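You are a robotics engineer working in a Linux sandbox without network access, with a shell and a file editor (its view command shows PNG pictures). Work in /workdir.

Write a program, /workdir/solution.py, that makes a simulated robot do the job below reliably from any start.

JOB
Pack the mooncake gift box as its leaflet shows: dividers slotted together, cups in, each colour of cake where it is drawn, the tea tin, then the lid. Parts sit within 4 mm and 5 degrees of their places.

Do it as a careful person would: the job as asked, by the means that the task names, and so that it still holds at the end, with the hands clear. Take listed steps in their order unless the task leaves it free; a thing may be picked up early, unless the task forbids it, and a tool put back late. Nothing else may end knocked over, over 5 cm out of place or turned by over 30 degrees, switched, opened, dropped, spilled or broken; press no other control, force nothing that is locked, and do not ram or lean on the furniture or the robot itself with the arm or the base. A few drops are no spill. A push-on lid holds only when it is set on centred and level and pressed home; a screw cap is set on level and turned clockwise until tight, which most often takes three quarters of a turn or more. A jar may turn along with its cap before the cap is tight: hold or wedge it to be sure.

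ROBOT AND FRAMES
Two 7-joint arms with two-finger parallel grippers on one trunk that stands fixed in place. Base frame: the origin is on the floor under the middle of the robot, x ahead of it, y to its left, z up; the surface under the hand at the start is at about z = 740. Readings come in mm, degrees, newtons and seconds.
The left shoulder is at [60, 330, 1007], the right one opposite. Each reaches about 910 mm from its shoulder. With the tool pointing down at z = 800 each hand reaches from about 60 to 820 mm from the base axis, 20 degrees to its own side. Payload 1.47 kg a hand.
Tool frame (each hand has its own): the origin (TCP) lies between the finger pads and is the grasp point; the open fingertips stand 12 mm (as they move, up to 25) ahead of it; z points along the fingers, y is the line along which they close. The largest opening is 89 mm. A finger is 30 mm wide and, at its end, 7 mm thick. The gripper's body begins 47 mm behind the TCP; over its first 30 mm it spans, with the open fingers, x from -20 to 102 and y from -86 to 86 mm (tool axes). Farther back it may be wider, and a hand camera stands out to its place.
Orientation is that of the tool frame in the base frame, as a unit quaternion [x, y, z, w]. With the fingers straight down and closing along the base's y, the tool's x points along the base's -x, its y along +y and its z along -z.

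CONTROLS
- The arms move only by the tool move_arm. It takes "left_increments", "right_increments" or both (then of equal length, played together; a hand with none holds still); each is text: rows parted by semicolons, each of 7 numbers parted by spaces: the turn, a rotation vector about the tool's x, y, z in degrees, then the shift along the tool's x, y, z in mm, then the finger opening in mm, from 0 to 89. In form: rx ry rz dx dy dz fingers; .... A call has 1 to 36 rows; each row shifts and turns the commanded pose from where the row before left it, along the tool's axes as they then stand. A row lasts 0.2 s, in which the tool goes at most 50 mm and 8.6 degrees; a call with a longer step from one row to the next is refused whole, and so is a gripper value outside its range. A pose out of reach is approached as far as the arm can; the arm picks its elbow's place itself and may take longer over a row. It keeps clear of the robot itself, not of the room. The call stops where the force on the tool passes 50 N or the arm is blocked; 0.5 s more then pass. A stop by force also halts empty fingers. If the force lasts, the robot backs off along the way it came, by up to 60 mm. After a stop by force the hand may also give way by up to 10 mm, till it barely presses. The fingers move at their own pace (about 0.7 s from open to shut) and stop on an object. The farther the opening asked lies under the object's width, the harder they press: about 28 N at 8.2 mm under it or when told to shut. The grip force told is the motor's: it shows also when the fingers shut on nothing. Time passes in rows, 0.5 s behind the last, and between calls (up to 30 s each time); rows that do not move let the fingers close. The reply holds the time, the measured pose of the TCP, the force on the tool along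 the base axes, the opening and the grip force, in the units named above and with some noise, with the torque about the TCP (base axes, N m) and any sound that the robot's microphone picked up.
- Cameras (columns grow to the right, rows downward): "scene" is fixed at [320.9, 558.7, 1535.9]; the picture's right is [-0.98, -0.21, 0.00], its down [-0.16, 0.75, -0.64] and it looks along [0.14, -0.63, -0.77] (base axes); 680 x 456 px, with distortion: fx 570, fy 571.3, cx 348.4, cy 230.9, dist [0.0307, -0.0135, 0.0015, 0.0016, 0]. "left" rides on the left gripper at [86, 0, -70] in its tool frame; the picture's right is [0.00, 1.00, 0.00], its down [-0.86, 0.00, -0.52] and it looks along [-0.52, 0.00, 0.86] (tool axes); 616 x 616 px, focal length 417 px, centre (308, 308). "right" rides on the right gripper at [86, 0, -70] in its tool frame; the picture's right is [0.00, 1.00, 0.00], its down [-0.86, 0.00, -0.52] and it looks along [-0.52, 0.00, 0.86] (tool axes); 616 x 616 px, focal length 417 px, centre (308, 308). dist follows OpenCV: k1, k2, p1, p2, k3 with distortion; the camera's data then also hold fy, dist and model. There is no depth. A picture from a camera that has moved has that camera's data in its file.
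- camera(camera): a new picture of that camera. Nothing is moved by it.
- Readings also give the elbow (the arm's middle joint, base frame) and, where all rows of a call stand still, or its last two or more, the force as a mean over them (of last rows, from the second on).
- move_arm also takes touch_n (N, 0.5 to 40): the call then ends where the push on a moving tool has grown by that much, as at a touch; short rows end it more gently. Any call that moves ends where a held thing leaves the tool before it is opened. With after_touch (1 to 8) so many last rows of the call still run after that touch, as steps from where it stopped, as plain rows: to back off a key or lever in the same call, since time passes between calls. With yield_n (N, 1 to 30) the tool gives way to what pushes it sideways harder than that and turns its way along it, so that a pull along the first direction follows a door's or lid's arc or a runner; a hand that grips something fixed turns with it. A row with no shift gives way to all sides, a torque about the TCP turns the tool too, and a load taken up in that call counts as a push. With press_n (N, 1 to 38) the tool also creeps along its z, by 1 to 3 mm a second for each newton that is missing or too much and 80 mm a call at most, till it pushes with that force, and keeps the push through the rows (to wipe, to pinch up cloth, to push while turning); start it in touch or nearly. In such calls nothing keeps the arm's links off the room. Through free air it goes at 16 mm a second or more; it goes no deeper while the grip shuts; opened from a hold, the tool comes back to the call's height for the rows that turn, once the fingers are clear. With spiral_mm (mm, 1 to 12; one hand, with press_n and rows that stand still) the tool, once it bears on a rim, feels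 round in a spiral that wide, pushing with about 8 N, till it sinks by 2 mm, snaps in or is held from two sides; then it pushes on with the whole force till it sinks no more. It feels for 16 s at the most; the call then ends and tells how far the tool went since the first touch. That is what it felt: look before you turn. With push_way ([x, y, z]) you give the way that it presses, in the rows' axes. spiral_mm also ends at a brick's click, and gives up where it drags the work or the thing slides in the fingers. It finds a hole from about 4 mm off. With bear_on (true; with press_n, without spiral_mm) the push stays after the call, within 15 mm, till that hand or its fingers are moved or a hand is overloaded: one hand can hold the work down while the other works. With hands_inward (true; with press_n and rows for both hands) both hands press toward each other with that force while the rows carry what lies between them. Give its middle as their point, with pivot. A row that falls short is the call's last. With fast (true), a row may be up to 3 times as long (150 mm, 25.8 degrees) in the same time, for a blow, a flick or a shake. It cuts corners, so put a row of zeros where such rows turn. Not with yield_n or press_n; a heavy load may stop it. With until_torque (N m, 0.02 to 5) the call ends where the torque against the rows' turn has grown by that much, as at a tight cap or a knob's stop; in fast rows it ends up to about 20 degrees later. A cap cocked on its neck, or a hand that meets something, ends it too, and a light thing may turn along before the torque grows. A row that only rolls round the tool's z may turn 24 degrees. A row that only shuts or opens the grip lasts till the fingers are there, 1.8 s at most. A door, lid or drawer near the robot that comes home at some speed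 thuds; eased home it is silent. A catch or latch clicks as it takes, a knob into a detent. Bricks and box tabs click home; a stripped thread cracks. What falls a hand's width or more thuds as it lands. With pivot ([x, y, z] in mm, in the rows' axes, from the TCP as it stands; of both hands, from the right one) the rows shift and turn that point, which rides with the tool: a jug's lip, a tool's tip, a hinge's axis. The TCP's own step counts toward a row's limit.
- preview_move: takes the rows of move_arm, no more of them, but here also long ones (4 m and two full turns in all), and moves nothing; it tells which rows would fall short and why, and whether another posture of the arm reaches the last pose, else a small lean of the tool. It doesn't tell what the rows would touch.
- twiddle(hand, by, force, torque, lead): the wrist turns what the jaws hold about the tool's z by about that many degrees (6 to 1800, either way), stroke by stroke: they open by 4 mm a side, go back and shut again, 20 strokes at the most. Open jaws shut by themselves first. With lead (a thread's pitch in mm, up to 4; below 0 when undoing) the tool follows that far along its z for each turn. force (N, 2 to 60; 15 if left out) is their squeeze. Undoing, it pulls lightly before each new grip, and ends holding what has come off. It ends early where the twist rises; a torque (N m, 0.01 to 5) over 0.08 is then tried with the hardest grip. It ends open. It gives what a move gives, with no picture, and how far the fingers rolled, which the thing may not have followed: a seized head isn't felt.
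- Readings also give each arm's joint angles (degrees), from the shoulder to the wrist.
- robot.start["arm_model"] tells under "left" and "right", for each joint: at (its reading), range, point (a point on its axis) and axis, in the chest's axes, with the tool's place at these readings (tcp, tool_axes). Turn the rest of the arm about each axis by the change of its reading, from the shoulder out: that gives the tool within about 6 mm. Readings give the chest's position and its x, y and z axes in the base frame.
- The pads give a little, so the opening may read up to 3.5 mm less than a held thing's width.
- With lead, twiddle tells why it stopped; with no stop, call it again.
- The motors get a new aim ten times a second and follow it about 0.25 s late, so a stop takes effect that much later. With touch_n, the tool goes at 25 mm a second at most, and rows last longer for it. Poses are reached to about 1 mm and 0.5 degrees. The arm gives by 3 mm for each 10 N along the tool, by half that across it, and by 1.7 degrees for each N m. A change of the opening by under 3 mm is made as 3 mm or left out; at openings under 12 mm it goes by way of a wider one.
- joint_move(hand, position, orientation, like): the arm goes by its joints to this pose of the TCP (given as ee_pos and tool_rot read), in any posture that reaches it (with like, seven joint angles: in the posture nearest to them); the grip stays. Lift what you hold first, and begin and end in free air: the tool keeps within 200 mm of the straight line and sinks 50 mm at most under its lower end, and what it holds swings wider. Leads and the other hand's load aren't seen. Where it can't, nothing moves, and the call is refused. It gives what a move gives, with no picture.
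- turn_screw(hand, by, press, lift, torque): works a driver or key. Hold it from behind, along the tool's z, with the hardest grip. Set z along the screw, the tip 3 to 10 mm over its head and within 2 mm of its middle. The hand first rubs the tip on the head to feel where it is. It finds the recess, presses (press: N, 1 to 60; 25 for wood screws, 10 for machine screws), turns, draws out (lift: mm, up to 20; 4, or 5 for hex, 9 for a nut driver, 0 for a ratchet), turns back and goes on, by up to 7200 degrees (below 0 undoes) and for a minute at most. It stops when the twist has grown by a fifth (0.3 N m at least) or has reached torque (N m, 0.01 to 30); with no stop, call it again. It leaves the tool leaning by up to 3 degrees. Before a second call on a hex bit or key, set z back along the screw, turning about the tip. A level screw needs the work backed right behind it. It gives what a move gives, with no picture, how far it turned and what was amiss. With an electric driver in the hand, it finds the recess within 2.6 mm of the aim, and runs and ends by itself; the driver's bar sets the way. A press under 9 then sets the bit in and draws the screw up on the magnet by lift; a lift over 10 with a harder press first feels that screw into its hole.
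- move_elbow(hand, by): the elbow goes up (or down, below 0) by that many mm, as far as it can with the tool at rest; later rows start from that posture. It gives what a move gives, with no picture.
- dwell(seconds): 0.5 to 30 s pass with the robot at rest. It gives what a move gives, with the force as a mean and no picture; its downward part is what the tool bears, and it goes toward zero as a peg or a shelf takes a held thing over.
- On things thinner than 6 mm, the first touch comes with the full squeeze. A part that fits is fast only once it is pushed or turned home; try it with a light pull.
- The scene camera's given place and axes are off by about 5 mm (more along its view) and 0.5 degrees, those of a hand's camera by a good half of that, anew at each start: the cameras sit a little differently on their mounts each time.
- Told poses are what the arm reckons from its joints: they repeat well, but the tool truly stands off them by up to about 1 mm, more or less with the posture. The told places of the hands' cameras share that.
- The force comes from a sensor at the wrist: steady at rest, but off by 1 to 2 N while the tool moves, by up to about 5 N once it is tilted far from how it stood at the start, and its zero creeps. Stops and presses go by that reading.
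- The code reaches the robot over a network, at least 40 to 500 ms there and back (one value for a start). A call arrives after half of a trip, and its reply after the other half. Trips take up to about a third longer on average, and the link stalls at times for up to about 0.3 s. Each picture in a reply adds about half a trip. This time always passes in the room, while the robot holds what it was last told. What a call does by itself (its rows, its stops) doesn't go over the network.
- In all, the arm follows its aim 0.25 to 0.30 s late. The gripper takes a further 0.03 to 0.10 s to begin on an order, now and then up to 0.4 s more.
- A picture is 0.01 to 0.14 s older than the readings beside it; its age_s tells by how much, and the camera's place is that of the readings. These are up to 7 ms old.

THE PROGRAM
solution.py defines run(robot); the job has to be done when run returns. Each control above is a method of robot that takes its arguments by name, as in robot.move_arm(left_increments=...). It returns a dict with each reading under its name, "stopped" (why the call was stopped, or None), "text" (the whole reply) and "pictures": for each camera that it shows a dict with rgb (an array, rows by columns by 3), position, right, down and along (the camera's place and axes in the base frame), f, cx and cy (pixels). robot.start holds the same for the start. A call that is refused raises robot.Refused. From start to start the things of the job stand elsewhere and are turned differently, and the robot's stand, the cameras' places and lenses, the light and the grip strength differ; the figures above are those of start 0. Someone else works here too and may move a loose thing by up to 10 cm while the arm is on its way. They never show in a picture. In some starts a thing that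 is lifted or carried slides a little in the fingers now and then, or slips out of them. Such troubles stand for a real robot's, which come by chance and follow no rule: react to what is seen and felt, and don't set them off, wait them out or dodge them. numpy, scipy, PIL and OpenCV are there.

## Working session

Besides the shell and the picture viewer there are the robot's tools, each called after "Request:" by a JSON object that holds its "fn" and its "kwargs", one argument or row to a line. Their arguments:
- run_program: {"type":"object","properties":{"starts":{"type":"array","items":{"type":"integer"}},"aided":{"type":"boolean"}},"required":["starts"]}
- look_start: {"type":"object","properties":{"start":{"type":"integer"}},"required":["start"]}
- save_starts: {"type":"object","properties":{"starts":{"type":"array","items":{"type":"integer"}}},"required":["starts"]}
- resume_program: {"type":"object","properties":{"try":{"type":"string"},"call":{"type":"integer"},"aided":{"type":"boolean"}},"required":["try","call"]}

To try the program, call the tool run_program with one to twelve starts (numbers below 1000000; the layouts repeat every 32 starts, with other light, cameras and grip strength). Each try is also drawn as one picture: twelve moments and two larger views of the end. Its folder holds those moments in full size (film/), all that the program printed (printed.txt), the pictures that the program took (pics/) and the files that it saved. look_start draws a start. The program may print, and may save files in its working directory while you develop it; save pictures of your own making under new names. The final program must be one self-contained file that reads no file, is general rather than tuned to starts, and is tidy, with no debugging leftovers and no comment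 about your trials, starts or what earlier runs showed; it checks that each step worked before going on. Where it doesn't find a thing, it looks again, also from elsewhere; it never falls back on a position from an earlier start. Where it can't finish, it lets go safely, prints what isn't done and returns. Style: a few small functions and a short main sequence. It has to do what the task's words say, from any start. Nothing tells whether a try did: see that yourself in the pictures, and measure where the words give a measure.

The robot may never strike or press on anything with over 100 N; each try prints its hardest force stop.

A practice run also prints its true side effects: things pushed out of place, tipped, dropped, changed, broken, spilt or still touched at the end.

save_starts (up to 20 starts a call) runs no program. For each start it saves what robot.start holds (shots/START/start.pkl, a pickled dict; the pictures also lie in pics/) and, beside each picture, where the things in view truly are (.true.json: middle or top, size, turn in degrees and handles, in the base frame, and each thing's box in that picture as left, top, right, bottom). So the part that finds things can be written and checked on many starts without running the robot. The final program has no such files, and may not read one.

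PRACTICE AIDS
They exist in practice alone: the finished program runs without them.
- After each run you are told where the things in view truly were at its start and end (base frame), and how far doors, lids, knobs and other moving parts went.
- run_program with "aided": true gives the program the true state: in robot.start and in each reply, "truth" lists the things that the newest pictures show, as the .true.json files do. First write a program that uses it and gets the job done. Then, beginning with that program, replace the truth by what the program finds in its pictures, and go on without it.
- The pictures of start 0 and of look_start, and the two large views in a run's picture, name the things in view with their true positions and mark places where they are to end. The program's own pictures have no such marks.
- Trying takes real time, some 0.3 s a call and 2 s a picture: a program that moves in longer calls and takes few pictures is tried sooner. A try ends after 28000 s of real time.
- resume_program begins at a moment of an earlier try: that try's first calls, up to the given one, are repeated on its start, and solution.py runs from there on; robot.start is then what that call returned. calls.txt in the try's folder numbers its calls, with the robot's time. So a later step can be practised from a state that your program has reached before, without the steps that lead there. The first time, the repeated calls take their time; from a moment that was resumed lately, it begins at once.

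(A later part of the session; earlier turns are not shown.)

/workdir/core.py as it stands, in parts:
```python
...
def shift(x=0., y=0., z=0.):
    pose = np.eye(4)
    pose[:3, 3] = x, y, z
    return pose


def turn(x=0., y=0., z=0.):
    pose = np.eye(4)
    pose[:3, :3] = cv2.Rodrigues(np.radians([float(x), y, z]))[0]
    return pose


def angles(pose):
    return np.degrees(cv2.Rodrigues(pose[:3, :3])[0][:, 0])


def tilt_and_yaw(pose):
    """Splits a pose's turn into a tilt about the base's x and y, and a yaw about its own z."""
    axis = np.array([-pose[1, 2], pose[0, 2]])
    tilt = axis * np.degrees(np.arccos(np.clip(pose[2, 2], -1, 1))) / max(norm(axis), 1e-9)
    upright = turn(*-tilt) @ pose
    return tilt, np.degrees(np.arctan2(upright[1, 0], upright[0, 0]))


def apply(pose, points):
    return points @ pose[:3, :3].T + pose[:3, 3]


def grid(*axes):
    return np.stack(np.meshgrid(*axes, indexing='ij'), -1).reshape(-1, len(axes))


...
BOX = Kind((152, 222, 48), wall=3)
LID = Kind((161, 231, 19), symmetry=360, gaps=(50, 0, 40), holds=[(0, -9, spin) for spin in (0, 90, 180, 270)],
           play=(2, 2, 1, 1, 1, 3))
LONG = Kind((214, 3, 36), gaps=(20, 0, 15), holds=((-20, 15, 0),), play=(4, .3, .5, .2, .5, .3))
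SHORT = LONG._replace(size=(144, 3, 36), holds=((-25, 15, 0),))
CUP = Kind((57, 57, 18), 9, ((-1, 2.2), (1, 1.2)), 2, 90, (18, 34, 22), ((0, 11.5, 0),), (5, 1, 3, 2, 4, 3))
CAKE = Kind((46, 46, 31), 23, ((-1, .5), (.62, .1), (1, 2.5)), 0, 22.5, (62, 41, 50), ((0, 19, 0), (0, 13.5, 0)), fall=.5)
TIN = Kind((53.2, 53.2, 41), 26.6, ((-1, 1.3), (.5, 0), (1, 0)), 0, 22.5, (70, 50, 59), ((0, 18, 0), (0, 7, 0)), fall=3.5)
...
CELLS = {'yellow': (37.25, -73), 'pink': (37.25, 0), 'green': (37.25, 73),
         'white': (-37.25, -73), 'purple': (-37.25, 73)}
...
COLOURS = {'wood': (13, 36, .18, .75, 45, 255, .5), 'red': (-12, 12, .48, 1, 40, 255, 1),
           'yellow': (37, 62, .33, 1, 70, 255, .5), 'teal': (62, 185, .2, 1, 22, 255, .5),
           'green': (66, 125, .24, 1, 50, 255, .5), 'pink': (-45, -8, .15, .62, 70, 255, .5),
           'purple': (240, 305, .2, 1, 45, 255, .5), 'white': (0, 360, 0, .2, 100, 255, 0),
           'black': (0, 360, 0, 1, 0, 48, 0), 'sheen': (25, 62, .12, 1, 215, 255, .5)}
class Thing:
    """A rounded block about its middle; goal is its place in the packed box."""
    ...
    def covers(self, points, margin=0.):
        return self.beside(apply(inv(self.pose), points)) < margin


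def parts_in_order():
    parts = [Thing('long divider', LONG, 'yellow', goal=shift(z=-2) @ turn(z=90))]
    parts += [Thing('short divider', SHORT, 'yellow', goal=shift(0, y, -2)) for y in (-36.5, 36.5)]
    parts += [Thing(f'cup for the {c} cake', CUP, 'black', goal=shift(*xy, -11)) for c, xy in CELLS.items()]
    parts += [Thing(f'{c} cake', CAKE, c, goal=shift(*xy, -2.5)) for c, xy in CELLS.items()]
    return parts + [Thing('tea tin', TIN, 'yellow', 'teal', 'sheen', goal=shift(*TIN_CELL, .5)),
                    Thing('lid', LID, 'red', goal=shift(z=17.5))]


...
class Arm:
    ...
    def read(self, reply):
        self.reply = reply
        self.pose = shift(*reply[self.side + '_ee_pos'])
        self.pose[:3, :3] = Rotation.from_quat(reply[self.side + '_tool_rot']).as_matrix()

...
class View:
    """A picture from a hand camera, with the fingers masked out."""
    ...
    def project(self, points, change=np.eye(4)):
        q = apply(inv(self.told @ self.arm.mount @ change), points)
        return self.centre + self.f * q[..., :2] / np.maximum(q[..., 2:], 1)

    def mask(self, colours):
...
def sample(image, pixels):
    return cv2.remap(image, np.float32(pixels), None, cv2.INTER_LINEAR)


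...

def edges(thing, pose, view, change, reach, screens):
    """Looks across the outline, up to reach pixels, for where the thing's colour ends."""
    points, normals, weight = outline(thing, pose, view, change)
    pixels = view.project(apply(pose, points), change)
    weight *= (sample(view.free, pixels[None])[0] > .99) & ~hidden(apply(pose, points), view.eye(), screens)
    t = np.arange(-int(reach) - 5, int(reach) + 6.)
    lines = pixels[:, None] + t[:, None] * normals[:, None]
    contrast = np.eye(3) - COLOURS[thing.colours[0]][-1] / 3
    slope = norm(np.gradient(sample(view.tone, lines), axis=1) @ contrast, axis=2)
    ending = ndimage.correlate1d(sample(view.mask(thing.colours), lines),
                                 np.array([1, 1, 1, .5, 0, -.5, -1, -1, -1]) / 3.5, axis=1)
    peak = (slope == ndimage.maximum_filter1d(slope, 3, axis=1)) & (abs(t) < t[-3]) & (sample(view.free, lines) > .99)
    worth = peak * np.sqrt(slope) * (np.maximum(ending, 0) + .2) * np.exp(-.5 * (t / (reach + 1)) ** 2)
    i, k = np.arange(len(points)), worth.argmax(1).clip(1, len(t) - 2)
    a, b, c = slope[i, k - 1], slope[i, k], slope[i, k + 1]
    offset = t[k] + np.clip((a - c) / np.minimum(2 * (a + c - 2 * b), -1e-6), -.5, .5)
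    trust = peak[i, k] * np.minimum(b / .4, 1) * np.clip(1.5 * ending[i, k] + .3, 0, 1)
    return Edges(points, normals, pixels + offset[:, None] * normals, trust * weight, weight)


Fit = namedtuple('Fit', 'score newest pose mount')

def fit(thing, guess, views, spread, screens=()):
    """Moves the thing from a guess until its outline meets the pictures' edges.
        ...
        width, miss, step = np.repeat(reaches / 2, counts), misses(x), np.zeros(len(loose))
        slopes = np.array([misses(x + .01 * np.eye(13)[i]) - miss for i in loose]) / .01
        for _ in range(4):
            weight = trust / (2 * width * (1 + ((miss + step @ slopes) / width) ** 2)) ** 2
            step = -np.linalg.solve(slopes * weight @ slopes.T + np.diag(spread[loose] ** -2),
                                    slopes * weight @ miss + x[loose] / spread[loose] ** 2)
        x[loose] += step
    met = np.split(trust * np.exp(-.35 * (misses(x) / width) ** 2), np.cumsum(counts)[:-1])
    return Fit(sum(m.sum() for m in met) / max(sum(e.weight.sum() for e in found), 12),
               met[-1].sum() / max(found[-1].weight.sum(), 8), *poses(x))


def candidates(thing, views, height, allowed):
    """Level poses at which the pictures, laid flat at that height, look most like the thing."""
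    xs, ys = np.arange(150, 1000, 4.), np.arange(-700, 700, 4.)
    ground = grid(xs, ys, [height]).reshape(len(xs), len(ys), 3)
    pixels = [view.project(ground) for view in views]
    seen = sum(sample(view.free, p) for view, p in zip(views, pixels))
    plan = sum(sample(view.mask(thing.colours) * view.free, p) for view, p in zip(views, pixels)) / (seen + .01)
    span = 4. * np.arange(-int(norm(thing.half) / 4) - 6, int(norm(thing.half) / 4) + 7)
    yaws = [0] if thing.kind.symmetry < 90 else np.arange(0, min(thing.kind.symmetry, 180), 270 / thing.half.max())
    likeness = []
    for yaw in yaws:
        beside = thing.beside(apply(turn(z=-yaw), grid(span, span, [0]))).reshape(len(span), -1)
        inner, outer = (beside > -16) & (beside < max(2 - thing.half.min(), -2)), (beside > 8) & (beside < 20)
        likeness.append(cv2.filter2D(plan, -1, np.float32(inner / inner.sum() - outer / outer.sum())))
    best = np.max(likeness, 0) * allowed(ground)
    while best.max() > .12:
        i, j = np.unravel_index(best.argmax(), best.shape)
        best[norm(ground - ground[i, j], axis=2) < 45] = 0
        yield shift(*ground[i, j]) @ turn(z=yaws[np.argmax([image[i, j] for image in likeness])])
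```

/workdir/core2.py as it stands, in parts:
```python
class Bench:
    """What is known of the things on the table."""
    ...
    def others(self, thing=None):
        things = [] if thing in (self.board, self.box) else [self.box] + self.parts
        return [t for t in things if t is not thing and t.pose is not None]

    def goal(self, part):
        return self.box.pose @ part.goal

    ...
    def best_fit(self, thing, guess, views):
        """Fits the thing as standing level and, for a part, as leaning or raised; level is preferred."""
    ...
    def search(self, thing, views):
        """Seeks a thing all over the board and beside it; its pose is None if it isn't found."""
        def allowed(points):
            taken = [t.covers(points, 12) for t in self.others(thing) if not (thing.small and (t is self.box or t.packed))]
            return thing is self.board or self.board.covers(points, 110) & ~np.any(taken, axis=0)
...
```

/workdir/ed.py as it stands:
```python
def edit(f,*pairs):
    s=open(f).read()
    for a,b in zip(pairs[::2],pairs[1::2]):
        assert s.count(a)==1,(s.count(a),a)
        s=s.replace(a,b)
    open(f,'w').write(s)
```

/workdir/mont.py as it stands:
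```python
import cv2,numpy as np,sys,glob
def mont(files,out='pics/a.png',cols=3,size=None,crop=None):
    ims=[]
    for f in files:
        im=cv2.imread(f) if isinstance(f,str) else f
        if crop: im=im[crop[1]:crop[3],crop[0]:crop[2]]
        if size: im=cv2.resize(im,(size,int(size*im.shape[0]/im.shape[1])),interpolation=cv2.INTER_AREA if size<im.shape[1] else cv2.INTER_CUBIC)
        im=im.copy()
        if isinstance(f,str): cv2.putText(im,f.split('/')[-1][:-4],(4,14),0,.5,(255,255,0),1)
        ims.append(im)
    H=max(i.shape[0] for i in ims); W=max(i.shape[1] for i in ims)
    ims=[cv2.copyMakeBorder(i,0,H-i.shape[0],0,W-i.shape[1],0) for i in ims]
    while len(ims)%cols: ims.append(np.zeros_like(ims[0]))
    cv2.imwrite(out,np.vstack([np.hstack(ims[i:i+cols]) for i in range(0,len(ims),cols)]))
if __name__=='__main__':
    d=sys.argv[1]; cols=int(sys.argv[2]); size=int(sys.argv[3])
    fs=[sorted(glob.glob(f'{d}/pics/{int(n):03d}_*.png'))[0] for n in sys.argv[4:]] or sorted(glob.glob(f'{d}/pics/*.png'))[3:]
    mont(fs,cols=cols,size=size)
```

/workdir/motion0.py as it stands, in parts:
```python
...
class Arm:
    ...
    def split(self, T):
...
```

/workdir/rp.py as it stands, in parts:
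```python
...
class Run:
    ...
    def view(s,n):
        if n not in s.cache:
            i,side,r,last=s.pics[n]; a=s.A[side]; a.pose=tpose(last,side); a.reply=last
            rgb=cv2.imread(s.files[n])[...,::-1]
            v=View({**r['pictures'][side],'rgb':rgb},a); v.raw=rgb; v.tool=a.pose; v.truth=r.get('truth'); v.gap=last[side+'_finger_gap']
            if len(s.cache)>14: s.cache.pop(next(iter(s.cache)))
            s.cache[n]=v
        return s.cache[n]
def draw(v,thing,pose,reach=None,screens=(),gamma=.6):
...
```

View /workdir/pics/a.png

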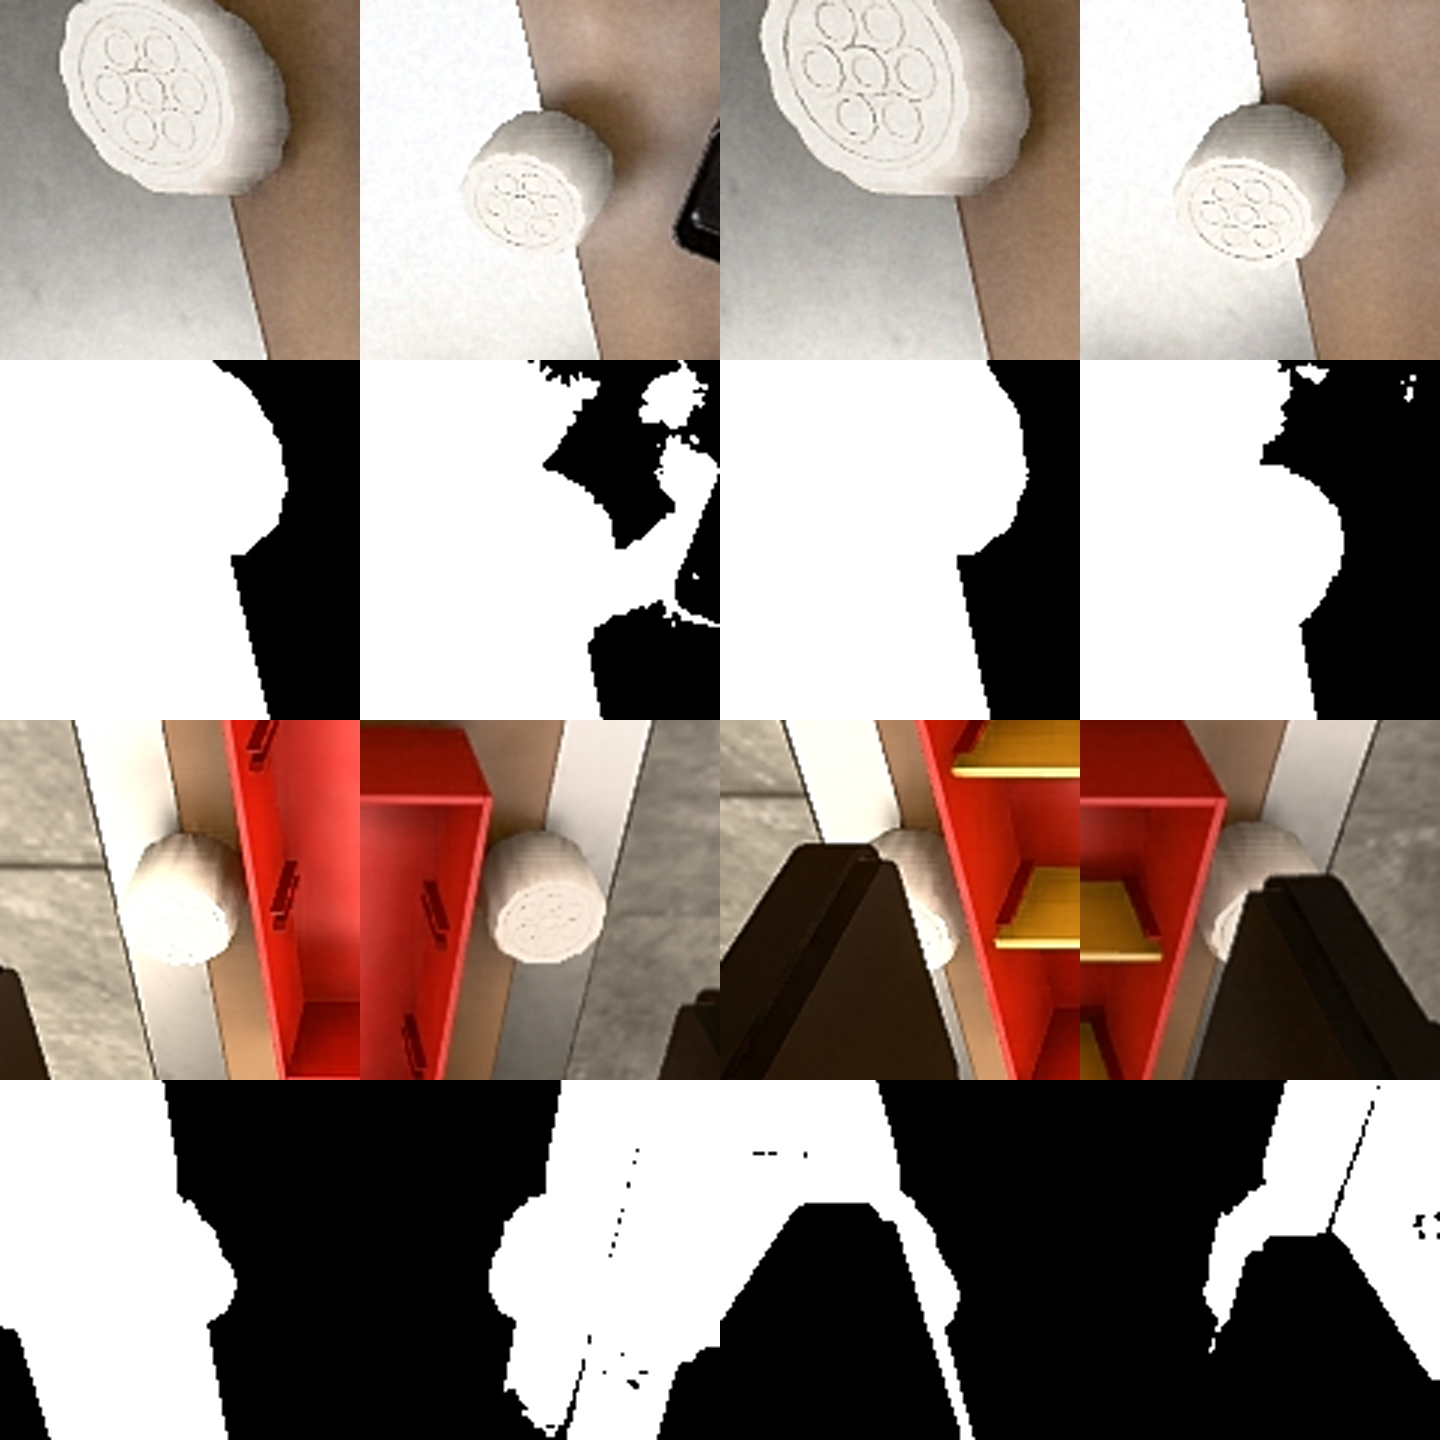

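```bash
cd /workdir && cat > b1.py <<'E'
"""Survey benchmark for the white cake: rank of the true candidate, true and best false score."""
from rp import *
import os
def surveys(R):
    ns=[n for n in R.pics if R.pics[n][3][R.pics[n][1]+'_ee_pos'][2]>1020]
    return [ns[i:i+4] for i in range(0,len(ns)-3,4)]
def truth(V): return list({(t['name'],*t['centre']):t for v in V for t in v.truth}.values())
def bench_from(R,T):
    B=Bench(); b=[t for n in (7,8,9) for t in R.pics[n][2]['truth'] if t['name']=='mooncake box'][0]
    B.box.pose=shift(*b['centre'])@turn(z=b['yaw']+90); B.board.pose=B.box.pose@shift(55,0,-30); return B
def colour(t,V):
    best={}
    for c in CELLS:
        best[c]=np.mean([sample(v.mask((c,)),v.project(np.array(t['centre'])+grid([-8,0,8],[-8,0,8],[14]))[None]).mean() for v in V])
    return max(best,key=best.get)
if __name__=='__main__':
  for name in sys.argv[1:]:
    R=Run(name); seen=set()
    for ns in surveys(R):
        V=[R.view(n) for n in ns]; key=round(V[0].tool[0,3],-1)
        if key in seen: continue
        seen.add(key); T=truth(V); B=bench_from(R,T); th=[p for p in B.parts if p.name=='white cake'][0]
        W=[t for t in T if t['name']=='mooncake' and colour(t,V)=='white']
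        if len(W)!=1: print(name,ns,'white?',len(W)); continue
        c=np.array(W[0]['centre']); other=[np.array(t['centre']) for t in T if t['name'] in('mooncake','cake cup','tea tin') and t is not W[0]]
        ok=lambda p:B.board.covers(p,110)&np.all([norm(p[...,:2]-o[:2],axis=-1)>35 for o in other],axis=0)
        F=[B.best_fit(th,g,V) for g in islice(candidates(th,V,767.5,ok),8)]; d=[norm(f.pose[:3,3]-c) for f in F]
        hit=[i for i in range(len(F)) if d[i]<8]; tr=B.best_fit(th,shift(*c),V)
        print(name,key,apply(inv(B.box.pose),c).round(),W[0]['tilt'],'rank',hit[:1],'true %.2f'%tr.score,tr.pose[:3,3]-c,'false %.2f'%max([f.score for f,x in zip(F,d) if x>=8]+[0]),flush=True)
E
cat > b2.py <<'E'
"""Box tracking at hover and calibration."""
from rp import *
out={}
for name in sys.argv[1:]:
    R=Run(name)
    for m in re.finditer(r'p(\d+) \d+s\]   held (?!lid)',R.log):
        v=R.view(int(m[1])); t=[t for t in v.truth if t['name']=='mooncake box']
        if not t: continue
        P=shift(*t[0]['centre'])@turn(z=t[0]['yaw']+90); b=Thing('b',BOX,'red')
        for k,sp in (('wide',(10,10,0,0,0,20)),('tight',(1,1,0,0,0,.4))):
            f=fit(b,P@shift(.7,-.7),[v],sp); out.setdefault(k,[]).append([*(f.pose-P)[:2,3],angles(inv(P)@f.pose)[2],f.score]+[max(fit(b,P@shift(*d),[v],sp).score for d in ((20,0),(0,20),(-20,0),(0,-20),(15,15)))])
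np.set_printoptions(precision=2)
for k,a in out.items():
    a=np.array(a); print(k,len(a),'rms',np.sqrt((a[:,:3]**2).mean(0)),'max',abs(a[:,:3]).max(0),'score',np.percentile(a[:,3],[0,5,50]),'moved score',np.percentile(a[:,4],[50,90,100]))
E
RS="011_start0 011_start1 011_start2 011_start11"
(python3 b1.py $RS > o1.txt & python3 b2.py $RS > o2.txt; wait); cat o1.txt o2.txt
```

```text
011_start0 580.0 [  60. -165.   -9.] 0 rank [0] true 0.84 [ 1.3 -0.5  0.5] false 0.36
011_start0 620.0 [  60. -165.   -9.] 0 rank [1] true 0.82 [ 1.1 -0.3  0.5] false 0.45
011_start0 510.0 [  60. -165.   -9.] 0 rank [0] true 0.82 [ 1.7 -0.7  0.5] false 0.37
011_start1 580.0 [-112.  -41.   -9.] 0 rank [0] true 0.45 [ 0.  -0.1  0.5] false 0.28
011_start1 510.0 [-112.  -41.   -9.] 0 rank [0] true 0.55 [ 1.  -1.  -2.3] false 0.30
011_start1 620.0 [-112.  -41.   -9.] 0 rank [] true 0.45 [ 0.9 -1.1 -1.8] false 0.37
011_start2 580.0 [ 224. -255.   -9.] 0 rank [4] true 0.42 [2.  0.4 0.5] false 0.35
011_start2 620.0 [ 224. -255.   -9.] 0 rank [] true 0.47 [1.2 0.8 0.5] false 0.29
011_start2 510.0 [-37. -73.  -1.] 0 rank [] true 0.65 [0.5 0.8 5.9] false 0.24
011_start11 580.0 [  57. -166.   -9.] 0 rank [0] true 0.90 [-0.6  0.7  0.5] false 0.32
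011_start11 510.0 [  57. -166.   -9.] 0 rank [0] true 0.87 [-0.3  0.8  0.5] false 0.51
wide 58 rms [0.88 2.95 0.27] max [1.77 8.39 0.57] score [0.58 0.59 0.74] moved score [0.51 0.61 0.78]
tight 58 rms [0.79 0.56 0.18] max [1.65 1.41 0.43] score [0.42 0.47 0.7 ] moved score [0.49 0.56 0.78]
```

```bash
cd /workdir && cat > t10.py <<'E'
from b1 import *
ims=[]
for name,k in (('011_start0',620),('011_start11',510),('011_start1',620)):
    R=Run(name)
    for ns in surveys(R):
        V=[R.view(n) for n in ns]
        if round(V[0].tool[0,3],-1)==k: break
    T=truth(V); B=bench_from(R,T); th=[p for p in B.parts if p.name=='white cake'][0]
    other=[np.array(t['centre']) for t in T if t['name'] in('mooncake','cake cup','tea tin')]
    ok=lambda p:B.board.covers(p,110)&np.all([norm(p[...,:2]-o[:2],axis=-1)>35 for o in other],axis=0)
    f=max([B.best_fit(th,g,V) for g in islice(candidates(th,V,767.5,ok),8)],key=lambda f:f.score); print(f.score,apply(inv(B.box.pose),f.pose[:3,3]),tilt_and_yaw(f.pose))
    for v in V:
        u=np.int32(v.project(f.pose[None,:3,3])[0]).clip(60,555); im=draw(v,th,f.pose,2.5,gamma=1)
        ims.append(cv2.resize(im[u[1]-60:u[1]+60,u[0]-60:u[0]+60],(300,300),interpolation=cv2.INTER_CUBIC))
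mont(ims,cols=4)
E
python3 t10.py
```

```text
0.45306022327616124 [-159.  -358.1   -7.1] (array([-0.8, -0.6]), np.float64(1.2052277625820574e-15))
0.50876698357133 [294.9 -87.9 -16.1] (array([ 1.1, 28. ]), np.float64(-0.23324808872451044))
0.3669692042597232 [-185.3  205.2  -20.5] (array([-0.,  0.]), np.float64(0.0))
```

View /workdir/pics/a.png

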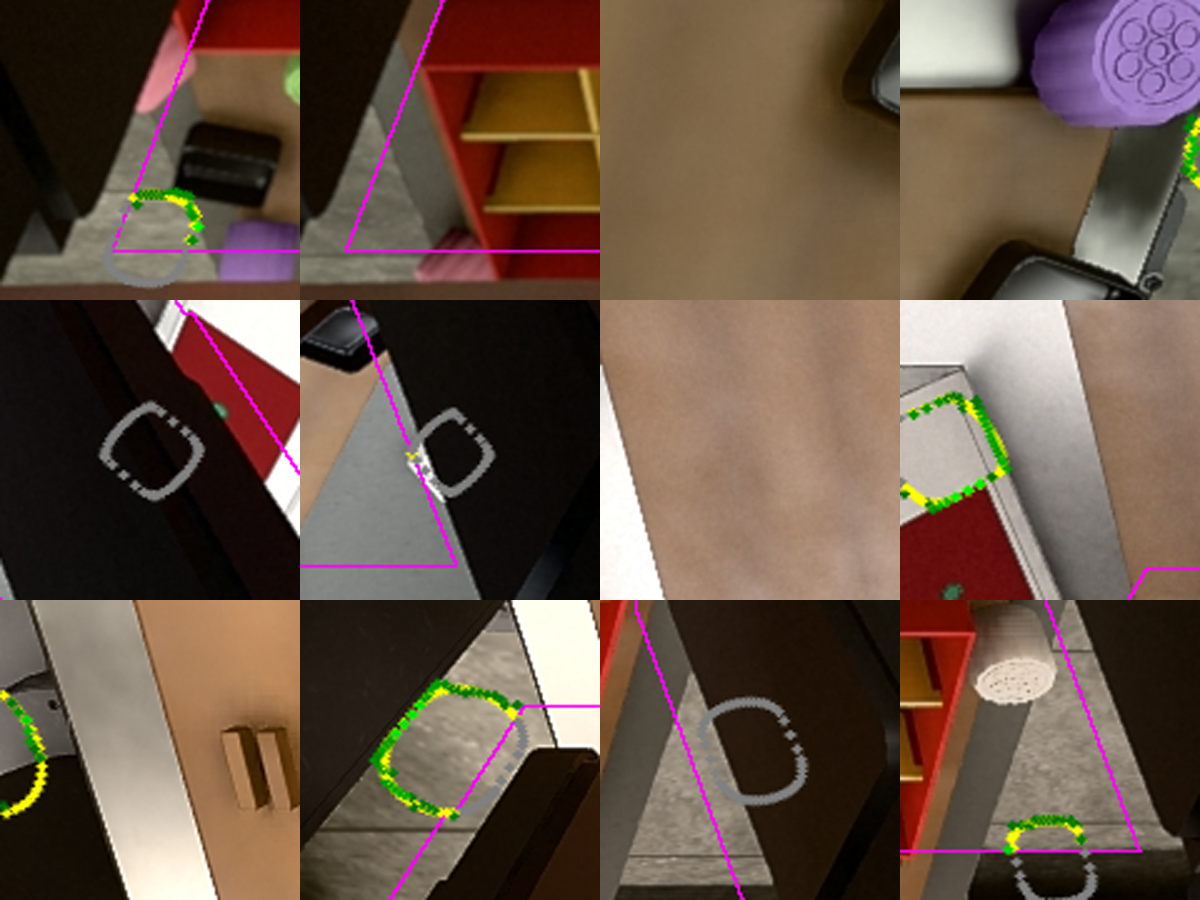

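```bash
cd /workdir && python3 - <<'E'
from ed import edit
s=open('core.py').read(); i=s.index('def candidates')
s=s[:i]+'''def flatten(views, images, ground):
    """The mean of the views' images, laid over a grid of points."""
    pixels = [view.project(ground) for view in views]
    seen = [sample(view.free, p) for view, p in zip(views, pixels)]
    return sum(image(view, p) * s for view, p, s in zip(views, pixels, seen)) / (sum(seen) + .3)


def bearings(image, faint):
    """The direction of an image's edges as a doubled angle, so that their sign doesn't matter."""
    slope = np.dot(np.dstack(np.gradient(image)), [1, 1j])
    return slope ** 2 / (abs(slope) ** 2 + faint ** 2)


def candidates(thing, views, height, allowed):
    """Level poses at which the pictures, laid flat, have the thing's colour and outline; best first."""
    xs, ys = np.arange(150, 1000, 4.), np.arange(-700, 700, 4.)
    ground = grid(xs, ys, [height]).reshape(len(xs), len(ys), 3)
    colour = flatten(views, lambda view, p: sample(view.mask(thing.colours), p), ground + [0, 0, thing.half[2] / 2])
    lines = flatten(views, lambda view, p: bearings(sample(view.tone, p).mean(2), .2), ground + [0, 0, thing.half[2]])
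    span = 4. * np.arange(-int(norm(thing.half) / 4) - 6, int(norm(thing.half) / 4) + 7)
    yaws = [0] if thing.kind.symmetry < 90 else np.arange(0, min(thing.kind.symmetry, 180), 270 / thing.half.max())
    likeness = []
    for yaw in yaws:
        beside = thing.beside(apply(turn(z=-yaw), grid(span, span, [0]))).reshape(len(span), -1)
        zones = (beside > -16) & (beside < max(2 - thing.half.min(), -2)), (beside > 8) & (beside < 20)
        inner, outer = (cv2.filter2D(colour, -1, zone / zone.sum()) for zone in zones)
        rim = bearings(beside, .2) * (abs(beside) < 4) / (abs(beside) < 4).sum()
        outlined = cv2.filter2D(lines.real, -1, rim.real) + cv2.filter2D(lines.imag, -1, rim.imag)
        likeness.append(inner - outer + 3 * inner * outlined)
    best = np.max(likeness, 0) * allowed(ground)
    while best.max() > .15:
        i, j = np.unravel_index(best.argmax(), best.shape)
        best[norm(ground - ground[i, j], axis=2) < 35] = 0
        yield shift(*ground[i, j]) @ turn(z=yaws[np.argmax([image[i, j] for image in likeness])])
'''
s=s.replace("def flatten(views, images, ground):","def flatten(views, image, ground):").replace("The mean of the views' images, laid over a grid of points.","The mean over the views of image(view, pixels), laid over a grid of points.")
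open('core.py','w').write(s)
edit('core.py',"max(sum(e.weight.sum() for e in found), 12),","max(sum(e.weight.sum() for e in found), 11 * len(views)),")
edit('b1.py',"B.board.covers(p,110)","B.board.covers(p,30)")
E
RS="011_start0 011_start1 011_start2 011_start11"
python3 b1.py $RS
```

```text
011_start0 580.0 [  60. -165.   -9.] 0 rank [0] true 0.84 [ 1.3 -0.5  0.5] false 0.29
011_start0 620.0 [  60. -165.   -9.] 0 rank [0] true 0.82 [ 1.1 -0.3  0.5] false 0.20
011_start0 510.0 [  60. -165.   -9.] 0 rank [0] true 0.82 [ 1.7 -0.7  0.5] false 0.32
011_start1 580.0 [-112.  -41.   -9.] 0 rank [0] true 0.45 [ 0.  -0.1  0.5] false 0.31
011_start1 510.0 [-112.  -41.   -9.] 0 rank [0] true 0.55 [ 1.  -1.  -2.3] false 0.23
011_start1 620.0 [-112.  -41.   -9.] 0 rank [0] true 0.38 [ 0.9 -1.1 -1.8] false 0.30
011_start2 580.0 [ 224. -255.   -9.] 0 rank [0] true 0.42 [2.  0.4 0.5] false 0.27
011_start2 620.0 [ 224. -255.   -9.] 0 rank [0] true 0.47 [1.2 0.8 0.5] false 0.24
011_start2 510.0 [-37. -73.  -1.] 0 rank [] true 0.65 [0.5 0.8 5.9] false 0.20
011_start11 580.0 [  57. -166.   -9.] 0 rank [0] true 0.90 [-0.6  0.7  0.5] false 0.25
011_start11 510.0 [  57. -166.   -9.] 0 rank [0] true 0.87 [-0.3  0.8  0.5] false 0.23
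```

```bash
cd /workdir && cat > b3.py <<'E'
"""Two-view tracking benchmark, by kind and place."""
from b1 import *
NM={id(LONG):'long divider',id(SHORT):'short divider',id(CUP):'cake cup',id(CAKE):'mooncake',id(TIN):'tea tin',id(LID):'mooncake box lid'}
if len(sys.argv)>1 and sys.argv[1].endswith('.py'): exec(open(sys.argv.pop(1)).read())
pat=sys.argv.pop(1); out={}; rng=np.random.default_rng(0)
for name in sys.argv[1:]:
    R=Run(name); sv={n for ns in surveys(R) for n in ns}
    for m in re.finditer(r'p(\d+) \d+s\]   track (.*?) (True|False) \S+ \[(.*?)\]',R.log):
        n=int(m[1])
        if n in sv or m[2]=='box' or not re.search(pat,m[2]) or n==12: continue
        V=[R.view(n-1),R.view(n)]; T=truth(V); B=bench_from(R,T); th=[p for p in B.parts if p.name==m[2]][0]; est=np.array(m[4].split(),float)
        bt=[t for t in T if t['name']=='mooncake box']
        if bt: B.box.pose=shift(*bt[0]['centre'])@turn(z=bt[0]['yaw']+90)
        C=[t for t in T if t['name']==NM[id(th.kind)] and norm(t['centre']-est)<20]
        if not C: continue
        t=C[0]; c=np.array(t['centre'])-[0,0,12.5*(th.kind is LID)]
        if th.small:
            for p in B.parts[:3]: p.pose=B.goal(p)
        f=B.best_fit(th,shift(*c+rng.normal(0,[2,2,.5]))@turn(z=t['yaw']+90*(th.kind is LID)),V)
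        key=('white' if 'white cake'==m[2] else NM[id(th.kind)])+(' in' if B.box.covers(c) else ' lean' if t['tilt']>5 else ' out')
        tl,yw=tilt_and_yaw(f.pose)
        out.setdefault(key,[]).append([norm((f.pose[:3,3]-c)[:2]),f.pose[2,3]-c[2],abs(norm(tl)-t['tilt']),abs((yw-t['yaw']+45)%90-45),f.score,f.newest,f'{name}:{n}'])
for k,l in sorted(out.items()):
    a=np.array([x[:6] for x in l]); print('%-22s n=%3d xy %.2f/%.1f z %+.1f/%.1f tilt %.1f/%.0f yaw %.1f score %.2f/%.2f newest %.2f'%(k,len(a),a[:,0].mean(),a[:,0].max(),a[:,1].mean(),abs(a[:,1]).max(),a[:,2].mean(),a[:,2].max(),a[:,3].max(),a[:,4].mean(),a[:,4].min(),a[:,5].min()),l[a[:,0].argmax()][6],l[a[:,4].argmin()][6])
E
python3 - <<'E'
from ed import edit
edit('core.py',"goal=shift(*xy, -2.5))","goal=shift(*xy, -1))")
E
cat > v1.py <<'E'
import inspect
src=open('core.py').read(); src=src[src.index('def edges'):src.index("Fit = namedtuple")]
src=src.replace("np.array([1, 1, 1, .5, 0, -.5, -1, -1, -1]) / 3.5","np.array([1, 1, 1, .5, 0, -.5*K, -K, -K, -K]) / 3.5").replace("    contrast =","    K=.6 if thing.colours[0] in ('white','black') else 1\n    contrast =")
exec(src)
COLOURS['white']=(0,360,0,.26,100,255,0)
E
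RS="011_start0 011_start1 011_start2 011_start11"
(python3 b3.py . $RS > o1.txt & python3 b3.py v1.py 'white|cup' $RS > o2.txt; wait); cat o1.txt; echo; cat o2.txt
```

```text
cake cup in            n= 29 xy 1.48/5.4 z -0.3/4.8 tilt 1.4/16 yaw 2.3 score 0.58/0.40 newest 0.29 011_start0:36 011_start0:62
cake cup lean          n=  1 xy 1.36/1.4 z +1.7/1.7 tilt 3.6/4 yaw 1.2 score 0.68/0.68 newest 0.62 011_start11:61 011_start11:61
cake cup out           n= 24 xy 0.72/1.6 z +0.0/0.0 tilt 0.0/0 yaw 0.6 score 0.79/0.67 newest 0.66 011_start1:34 011_start1:40
long divider in        n=  4 xy 1.01/1.6 z +0.0/0.0 tilt 0.0/0 yaw 0.4 score 0.85/0.79 newest 0.61 011_start0:17 011_start2:17
long divider out       n=  4 xy 0.68/1.2 z +0.0/0.0 tilt 0.0/0 yaw 0.5 score 0.94/0.92 newest 0.95 011_start0:14 011_start2:14
mooncake box lid in    n=  1 xy 1.87/1.9 z +0.0/0.0 tilt 0.0/0 yaw 0.4 score 0.91/0.91 newest 0.97 011_start2:145 011_start2:145
mooncake box lid out   n=  1 xy 1.54/1.5 z +0.0/0.0 tilt 0.0/0 yaw 0.0 score 0.82/0.82 newest 0.73 011_start2:142 011_start2:142
mooncake in            n= 43 xy 0.85/1.9 z +0.2/2.0 tilt 1.1/10 yaw 0.0 score 0.66/0.55 newest 0.53 011_start2:73 011_start2:68
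mooncake lean          n=  2 xy 0.65/0.8 z +0.3/1.3 tilt 0.5/1 yaw 3.7 score 0.86/0.84 newest 0.86 011_start11:86 011_start11:86
mooncake out           n= 12 xy 0.61/1.0 z +0.5/0.5 tilt 0.0/0 yaw 0.0 score 0.83/0.81 newest 0.84 011_start2:82 011_start0:122
short divider in       n=  8 xy 1.59/3.0 z +0.0/0.0 tilt 0.0/0 yaw 0.4 score 0.66/0.43 newest 0.33 011_start1:27 011_start1:22
short divider out      n=  8 xy 0.47/0.9 z +0.0/0.0 tilt 0.0/0 yaw 0.5 score 0.95/0.89 newest 0.95 011_start0:24 011_start11:19
tea tin in             n=  1 xy 0.29/0.3 z +0.5/0.5 tilt 0.0/0 yaw 0.0 score 0.67/0.67 newest 0.77 011_start2:140 011_start2:140
tea tin out            n=  1 xy 0.31/0.3 z +0.5/0.5 tilt 0.0/0 yaw 0.0 score 0.90/0.90 newest 0.88 011_start2:137 011_start2:137
white in               n=  2 xy 1.24/1.3 z +0.0/0.0 tilt 0.0/0 yaw 0.0 score 0.65/0.64 newest 0.64 011_start2:103 011_start2:101
white out              n=  1 xy 1.21/1.2 z +0.5/0.5 tilt 0.0/0 yaw 0.0 score 0.46/0.46 newest 0.43 011_start2:98 011_start2:98

cake cup in            n= 29 xy 2.03/9.2 z +0.2/13.2 tilt 4.1/28 yaw 3.4 score 0.56/0.36 newest 0.38 011_start0:34 011_start0:34
cake cup lean          n=  1 xy 1.38/1.4 z +1.8/1.8 tilt 3.5/4 yaw 1.2 score 0.67/0.67 newest 0.61 011_start11:61 011_start11:61
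cake cup out           n= 24 xy 0.72/1.6 z +0.0/0.0 tilt 0.0/0 yaw 0.6 score 0.79/0.67 newest 0.66 011_start1:34 011_start1:40
white in               n=  2 xy 1.23/1.3 z +0.0/0.0 tilt 0.0/0 yaw 0.0 score 0.65/0.64 newest 0.63 011_start2:103 011_start2:101
white out              n=  1 xy 1.23/1.2 z +0.5/0.5 tilt 0.0/0 yaw 0.0 score 0.41/0.41 newest 0.41 011_start2:98 011_start2:98
```

```bash
cd /workdir && cat > t10.py <<'E'
from b1 import *
ims=[]
for name,n,kind,col,near in (('011_start0',36,CUP,'black',(525,-153)),('011_start0',62,CUP,'black',(525,-7)),('011_start2',98,CAKE,'white',(762,-355))):
    R=Run(name); V=[R.view(n-1),R.view(n)]; T=truth(V); B=bench_from(R,T)
    for p in B.parts[:3]: p.pose=B.goal(p)
    t=min(T,key=lambda t:norm(np.array(t['centre'][:2])-near)); print(t['name'],t['centre']); th=Thing('c',kind,col)
    for v in V:
        u=np.int32(v.project(np.array([t['centre']]))[0]).clip(110,505); im=draw(v,th,tp(t),9,B.others(),gamma=.5 if kind is CUP else 1)
        m=np.uint8(np.dstack([v.mask((col,))*255]*3))
        ims+=[cv2.resize(x[u[1]-110:u[1]+110,u[0]-110:u[0]+110],(400,400),interpolation=cv2.INTER_CUBIC) for x in (im,m)]
mont(ims,cols=4)
E
python3 t10.py
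```

```text
cake cup [526.0, -153.0, 765.0]
cake cup [525.0, -7.0, 765.0]
mooncake [762.0, -355.0, 767.0]
```

View /workdir/pics/a.png

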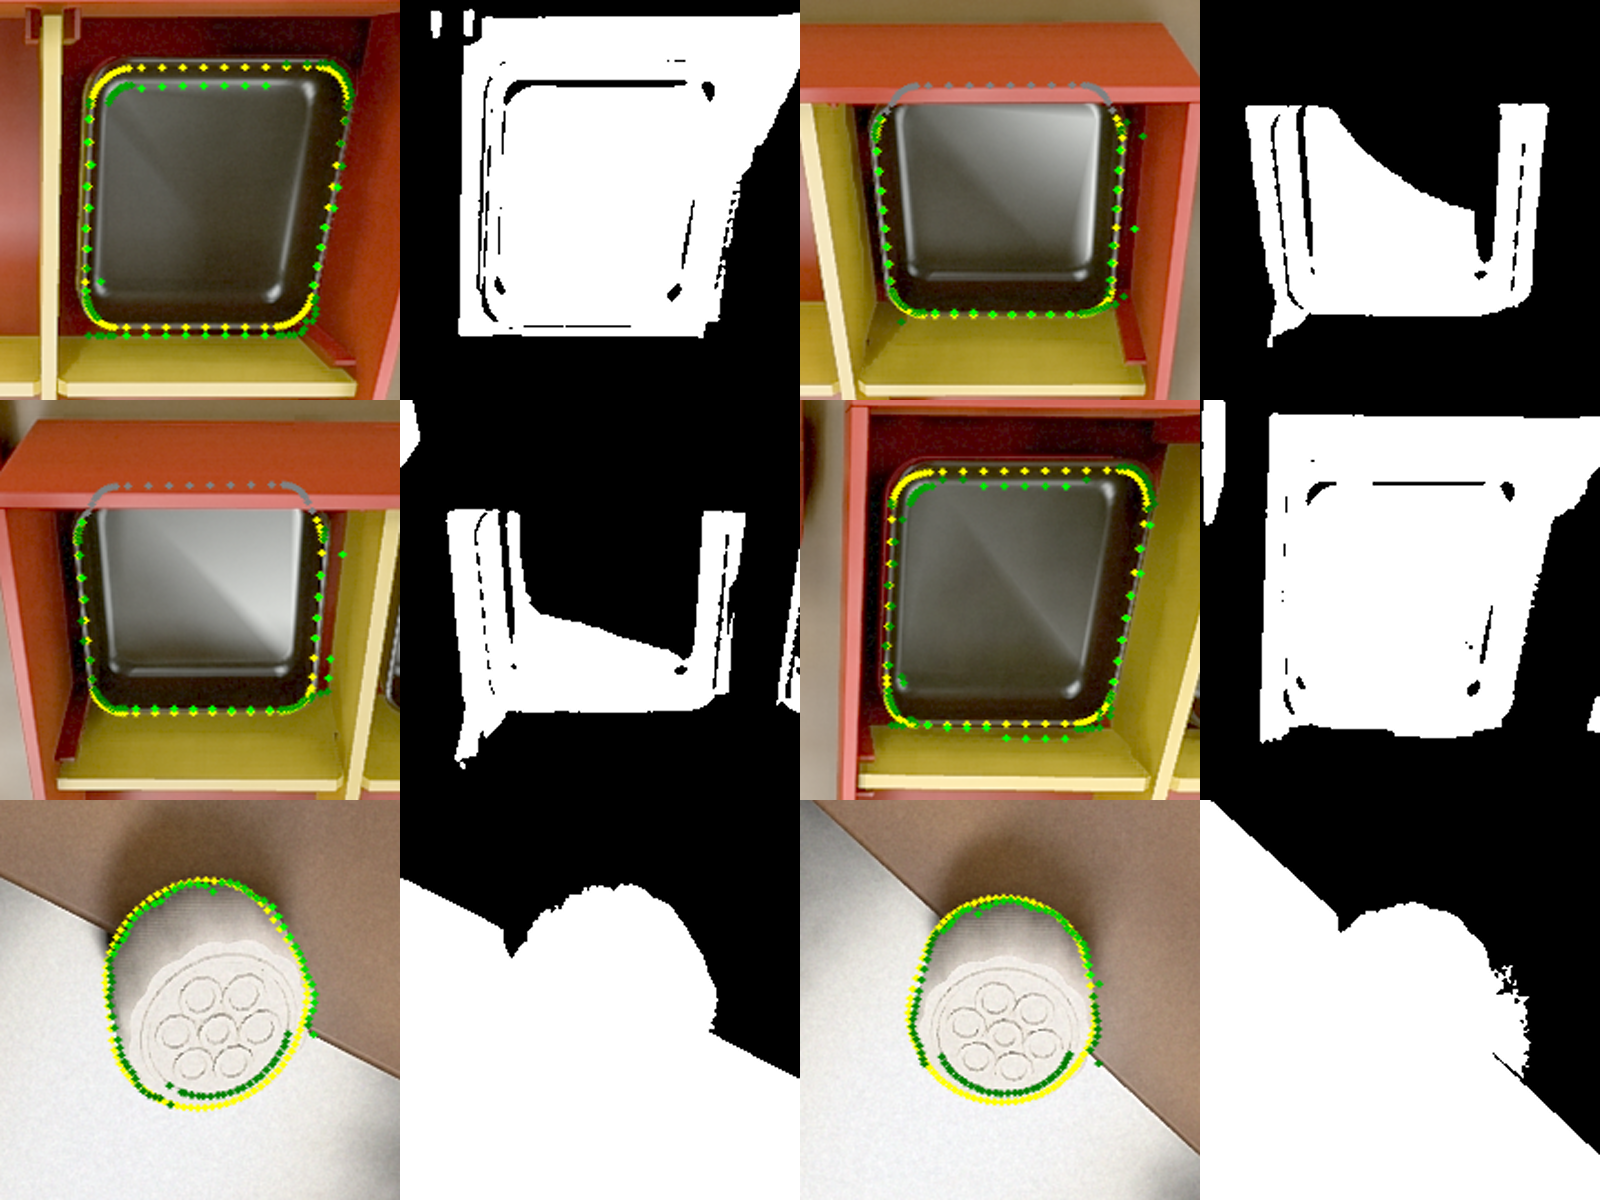

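```bash
cd /workdir && mkv(){ cat > $1 <<E
COLOURS['black']=(0,360,0,$2,0,$3,$5); COLOURS['dark']=(0,360,0,1,0,$4,0)
CUP=CUP._replace(rings=((-1,$6),(1,$7))); NM[id(CUP)]='cake cup'
_p=parts_in_order
def parts_in_order():
    P=_p()
    for p in P:
        if p.kind is CUP: p.colours=('black','dark')
    return P
E
}
RS="011_start0 011_start1 011_start2 011_start11"
mkv v1.py .5 90 12 0 2.5 .3; mkv v2.py .6 70 12 0 2.5 .6; mkv v3.py .45 110 16 .5 2.5 .3; mkv v4.py .55 90 12 .8 2.5 .3
for p in "1 2" "3 4"; do for i in $p; do python3 b3.py v$i.py cup $RS > o$i.txt & done; wait; done; cat o1.txt o2.txt o3.txt o4.txt
```

```text
cake cup in            n= 29 xy 3.68/6.1 z -3.8/13.5 tilt 15.2/35 yaw 2.8 score 0.56/0.46 newest 0.32 011_start1:97 011_start11:37
cake cup lean          n=  1 xy 4.56/4.6 z -0.7/0.7 tilt 13.2/13 yaw 0.2 score 0.50/0.50 newest 0.33 011_start11:61 011_start11:61
cake cup out           n= 24 xy 2.33/5.4 z +1.3/11.1 tilt 15.1/35 yaw 3.1 score 0.54/0.42 newest 0.22 011_start1:34 011_start11:56
cake cup in            n= 29 xy 2.53/5.0 z -0.5/8.8 tilt 10.3/35 yaw 1.6 score 0.56/0.47 newest 0.41 011_start11:32 011_start1:54
cake cup lean          n=  1 xy 1.07/1.1 z +1.9/1.9 tilt 0.8/1 yaw 2.2 score 0.49/0.49 newest 0.57 011_start11:61 011_start11:61
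cake cup out           n= 24 xy 2.03/4.7 z +2.3/10.0 tilt 13.8/35 yaw 2.8 score 0.55/0.42 newest 0.28 011_start0:48 011_start11:56
cake cup in            n= 29 xy 3.42/6.1 z -3.2/12.6 tilt 10.3/31 yaw 0.8 score 0.55/0.44 newest 0.31 011_start1:97 011_start11:37
cake cup lean          n=  1 xy 4.56/4.6 z -0.6/0.6 tilt 13.2/13 yaw 0.0 score 0.47/0.47 newest 0.31 011_start11:61 011_start11:61
cake cup out           n= 24 xy 2.44/5.4 z +0.3/10.4 tilt 20.6/36 yaw 4.7 score 0.50/0.38 newest 0.20 011_start1:34 011_start11:56
cake cup in            n= 29 xy 1.75/5.1 z +2.3/9.9 tilt 7.5/36 yaw 3.6 score 0.60/0.47 newest 0.44 011_start2:52 011_start2:37
cake cup lean          n=  1 xy 3.11/3.1 z +7.2/7.2 tilt 17.5/18 yaw 1.2 score 0.53/0.53 newest 0.34 011_start11:61 011_start11:61
cake cup out           n= 24 xy 2.06/5.3 z +2.1/16.4 tilt 16.5/34 yaw 2.6 score 0.53/0.37 newest 0.25 011_start1:34 011_start0:75
```

```bash
cd /workdir && mkv(){ cat > $1 <<E
_m=View.mask
def mask(self,colours):
    if colours!=('black',): return _m(self,colours)
    h,s,v=cv2.split(self.hsv)
    if colours not in self.masks: self.masks[colours]=np.float32($2)
    return self.masks[colours]
View.mask=mask
CUP=CUP._replace(rings=((-1,$3),(1,$4))); NM[id(CUP)]='cake cup'
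E
}
RS="011_start0 011_start1 011_start2 011_start11"
mkv v1.py "v<25" 2.2 1.2; mkv v2.py "np.clip((60-v)/45,0,1)" 2.2 1.2; mkv v3.py "(v<48)&((s<.75)|(v<15))" 2.2 1.2; mkv v4.py "(v<48)&(v*s<20)" 2.2 1.2
for p in "1 2" "3 4"; do for i in $p; do python3 b3.py v$i.py cup $RS > o$i.txt & done; wait; done; cat o1.txt o2.txt o3.txt o4.txt
```

```text
cake cup in            n= 29 xy 0.84/1.8 z +0.0/0.0 tilt 0.0/0 yaw 0.8 score 0.83/0.76 newest 0.72 011_start0:67 011_start11:48
cake cup lean          n=  1 xy 0.59/0.6 z +0.6/0.6 tilt 1.5/2 yaw 0.3 score 0.69/0.69 newest 0.76 011_start11:61 011_start11:61
cake cup out           n= 24 xy 0.69/1.6 z +0.0/0.0 tilt 0.0/0 yaw 0.6 score 0.81/0.61 newest 0.67 011_start1:34 011_start1:40
cake cup in            n= 29 xy 1.09/6.9 z +0.0/0.8 tilt 0.2/7 yaw 0.7 score 0.78/0.43 newest 0.50 011_start0:34 011_start0:34
cake cup lean          n=  1 xy 0.59/0.6 z +0.7/0.7 tilt 1.6/2 yaw 0.4 score 0.75/0.75 newest 0.75 011_start11:61 011_start11:61
cake cup out           n= 24 xy 0.69/1.6 z +0.0/0.0 tilt 0.0/0 yaw 0.6 score 0.84/0.70 newest 0.73 011_start1:34 011_start1:40
cake cup in            n= 29 xy 0.97/1.7 z +0.0/0.0 tilt 0.0/0 yaw 3.1 score 0.67/0.54 newest 0.39 011_start0:67 011_start1:85
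cake cup lean          n=  1 xy 1.83/1.8 z +2.9/2.9 tilt 1.9/2 yaw 0.7 score 0.58/0.58 newest 0.53 011_start11:61 011_start11:61
cake cup out           n= 24 xy 0.68/1.6 z +0.0/0.0 tilt 0.0/0 yaw 0.6 score 0.76/0.57 newest 0.60 011_start1:34 011_start1:46
cake cup in            n= 29 xy 0.89/1.8 z +0.0/0.0 tilt 0.0/0 yaw 1.1 score 0.75/0.61 newest 0.55 011_start0:67 011_start0:34
cake cup lean          n=  1 xy 1.80/1.8 z +2.9/2.9 tilt 2.3/2 yaw 0.7 score 0.56/0.56 newest 0.55 011_start11:61 011_start11:61
cake cup out           n= 24 xy 0.69/1.6 z +0.0/0.0 tilt 0.0/0 yaw 0.6 score 0.78/0.59 newest 0.63 011_start1:34 011_start1:40
```

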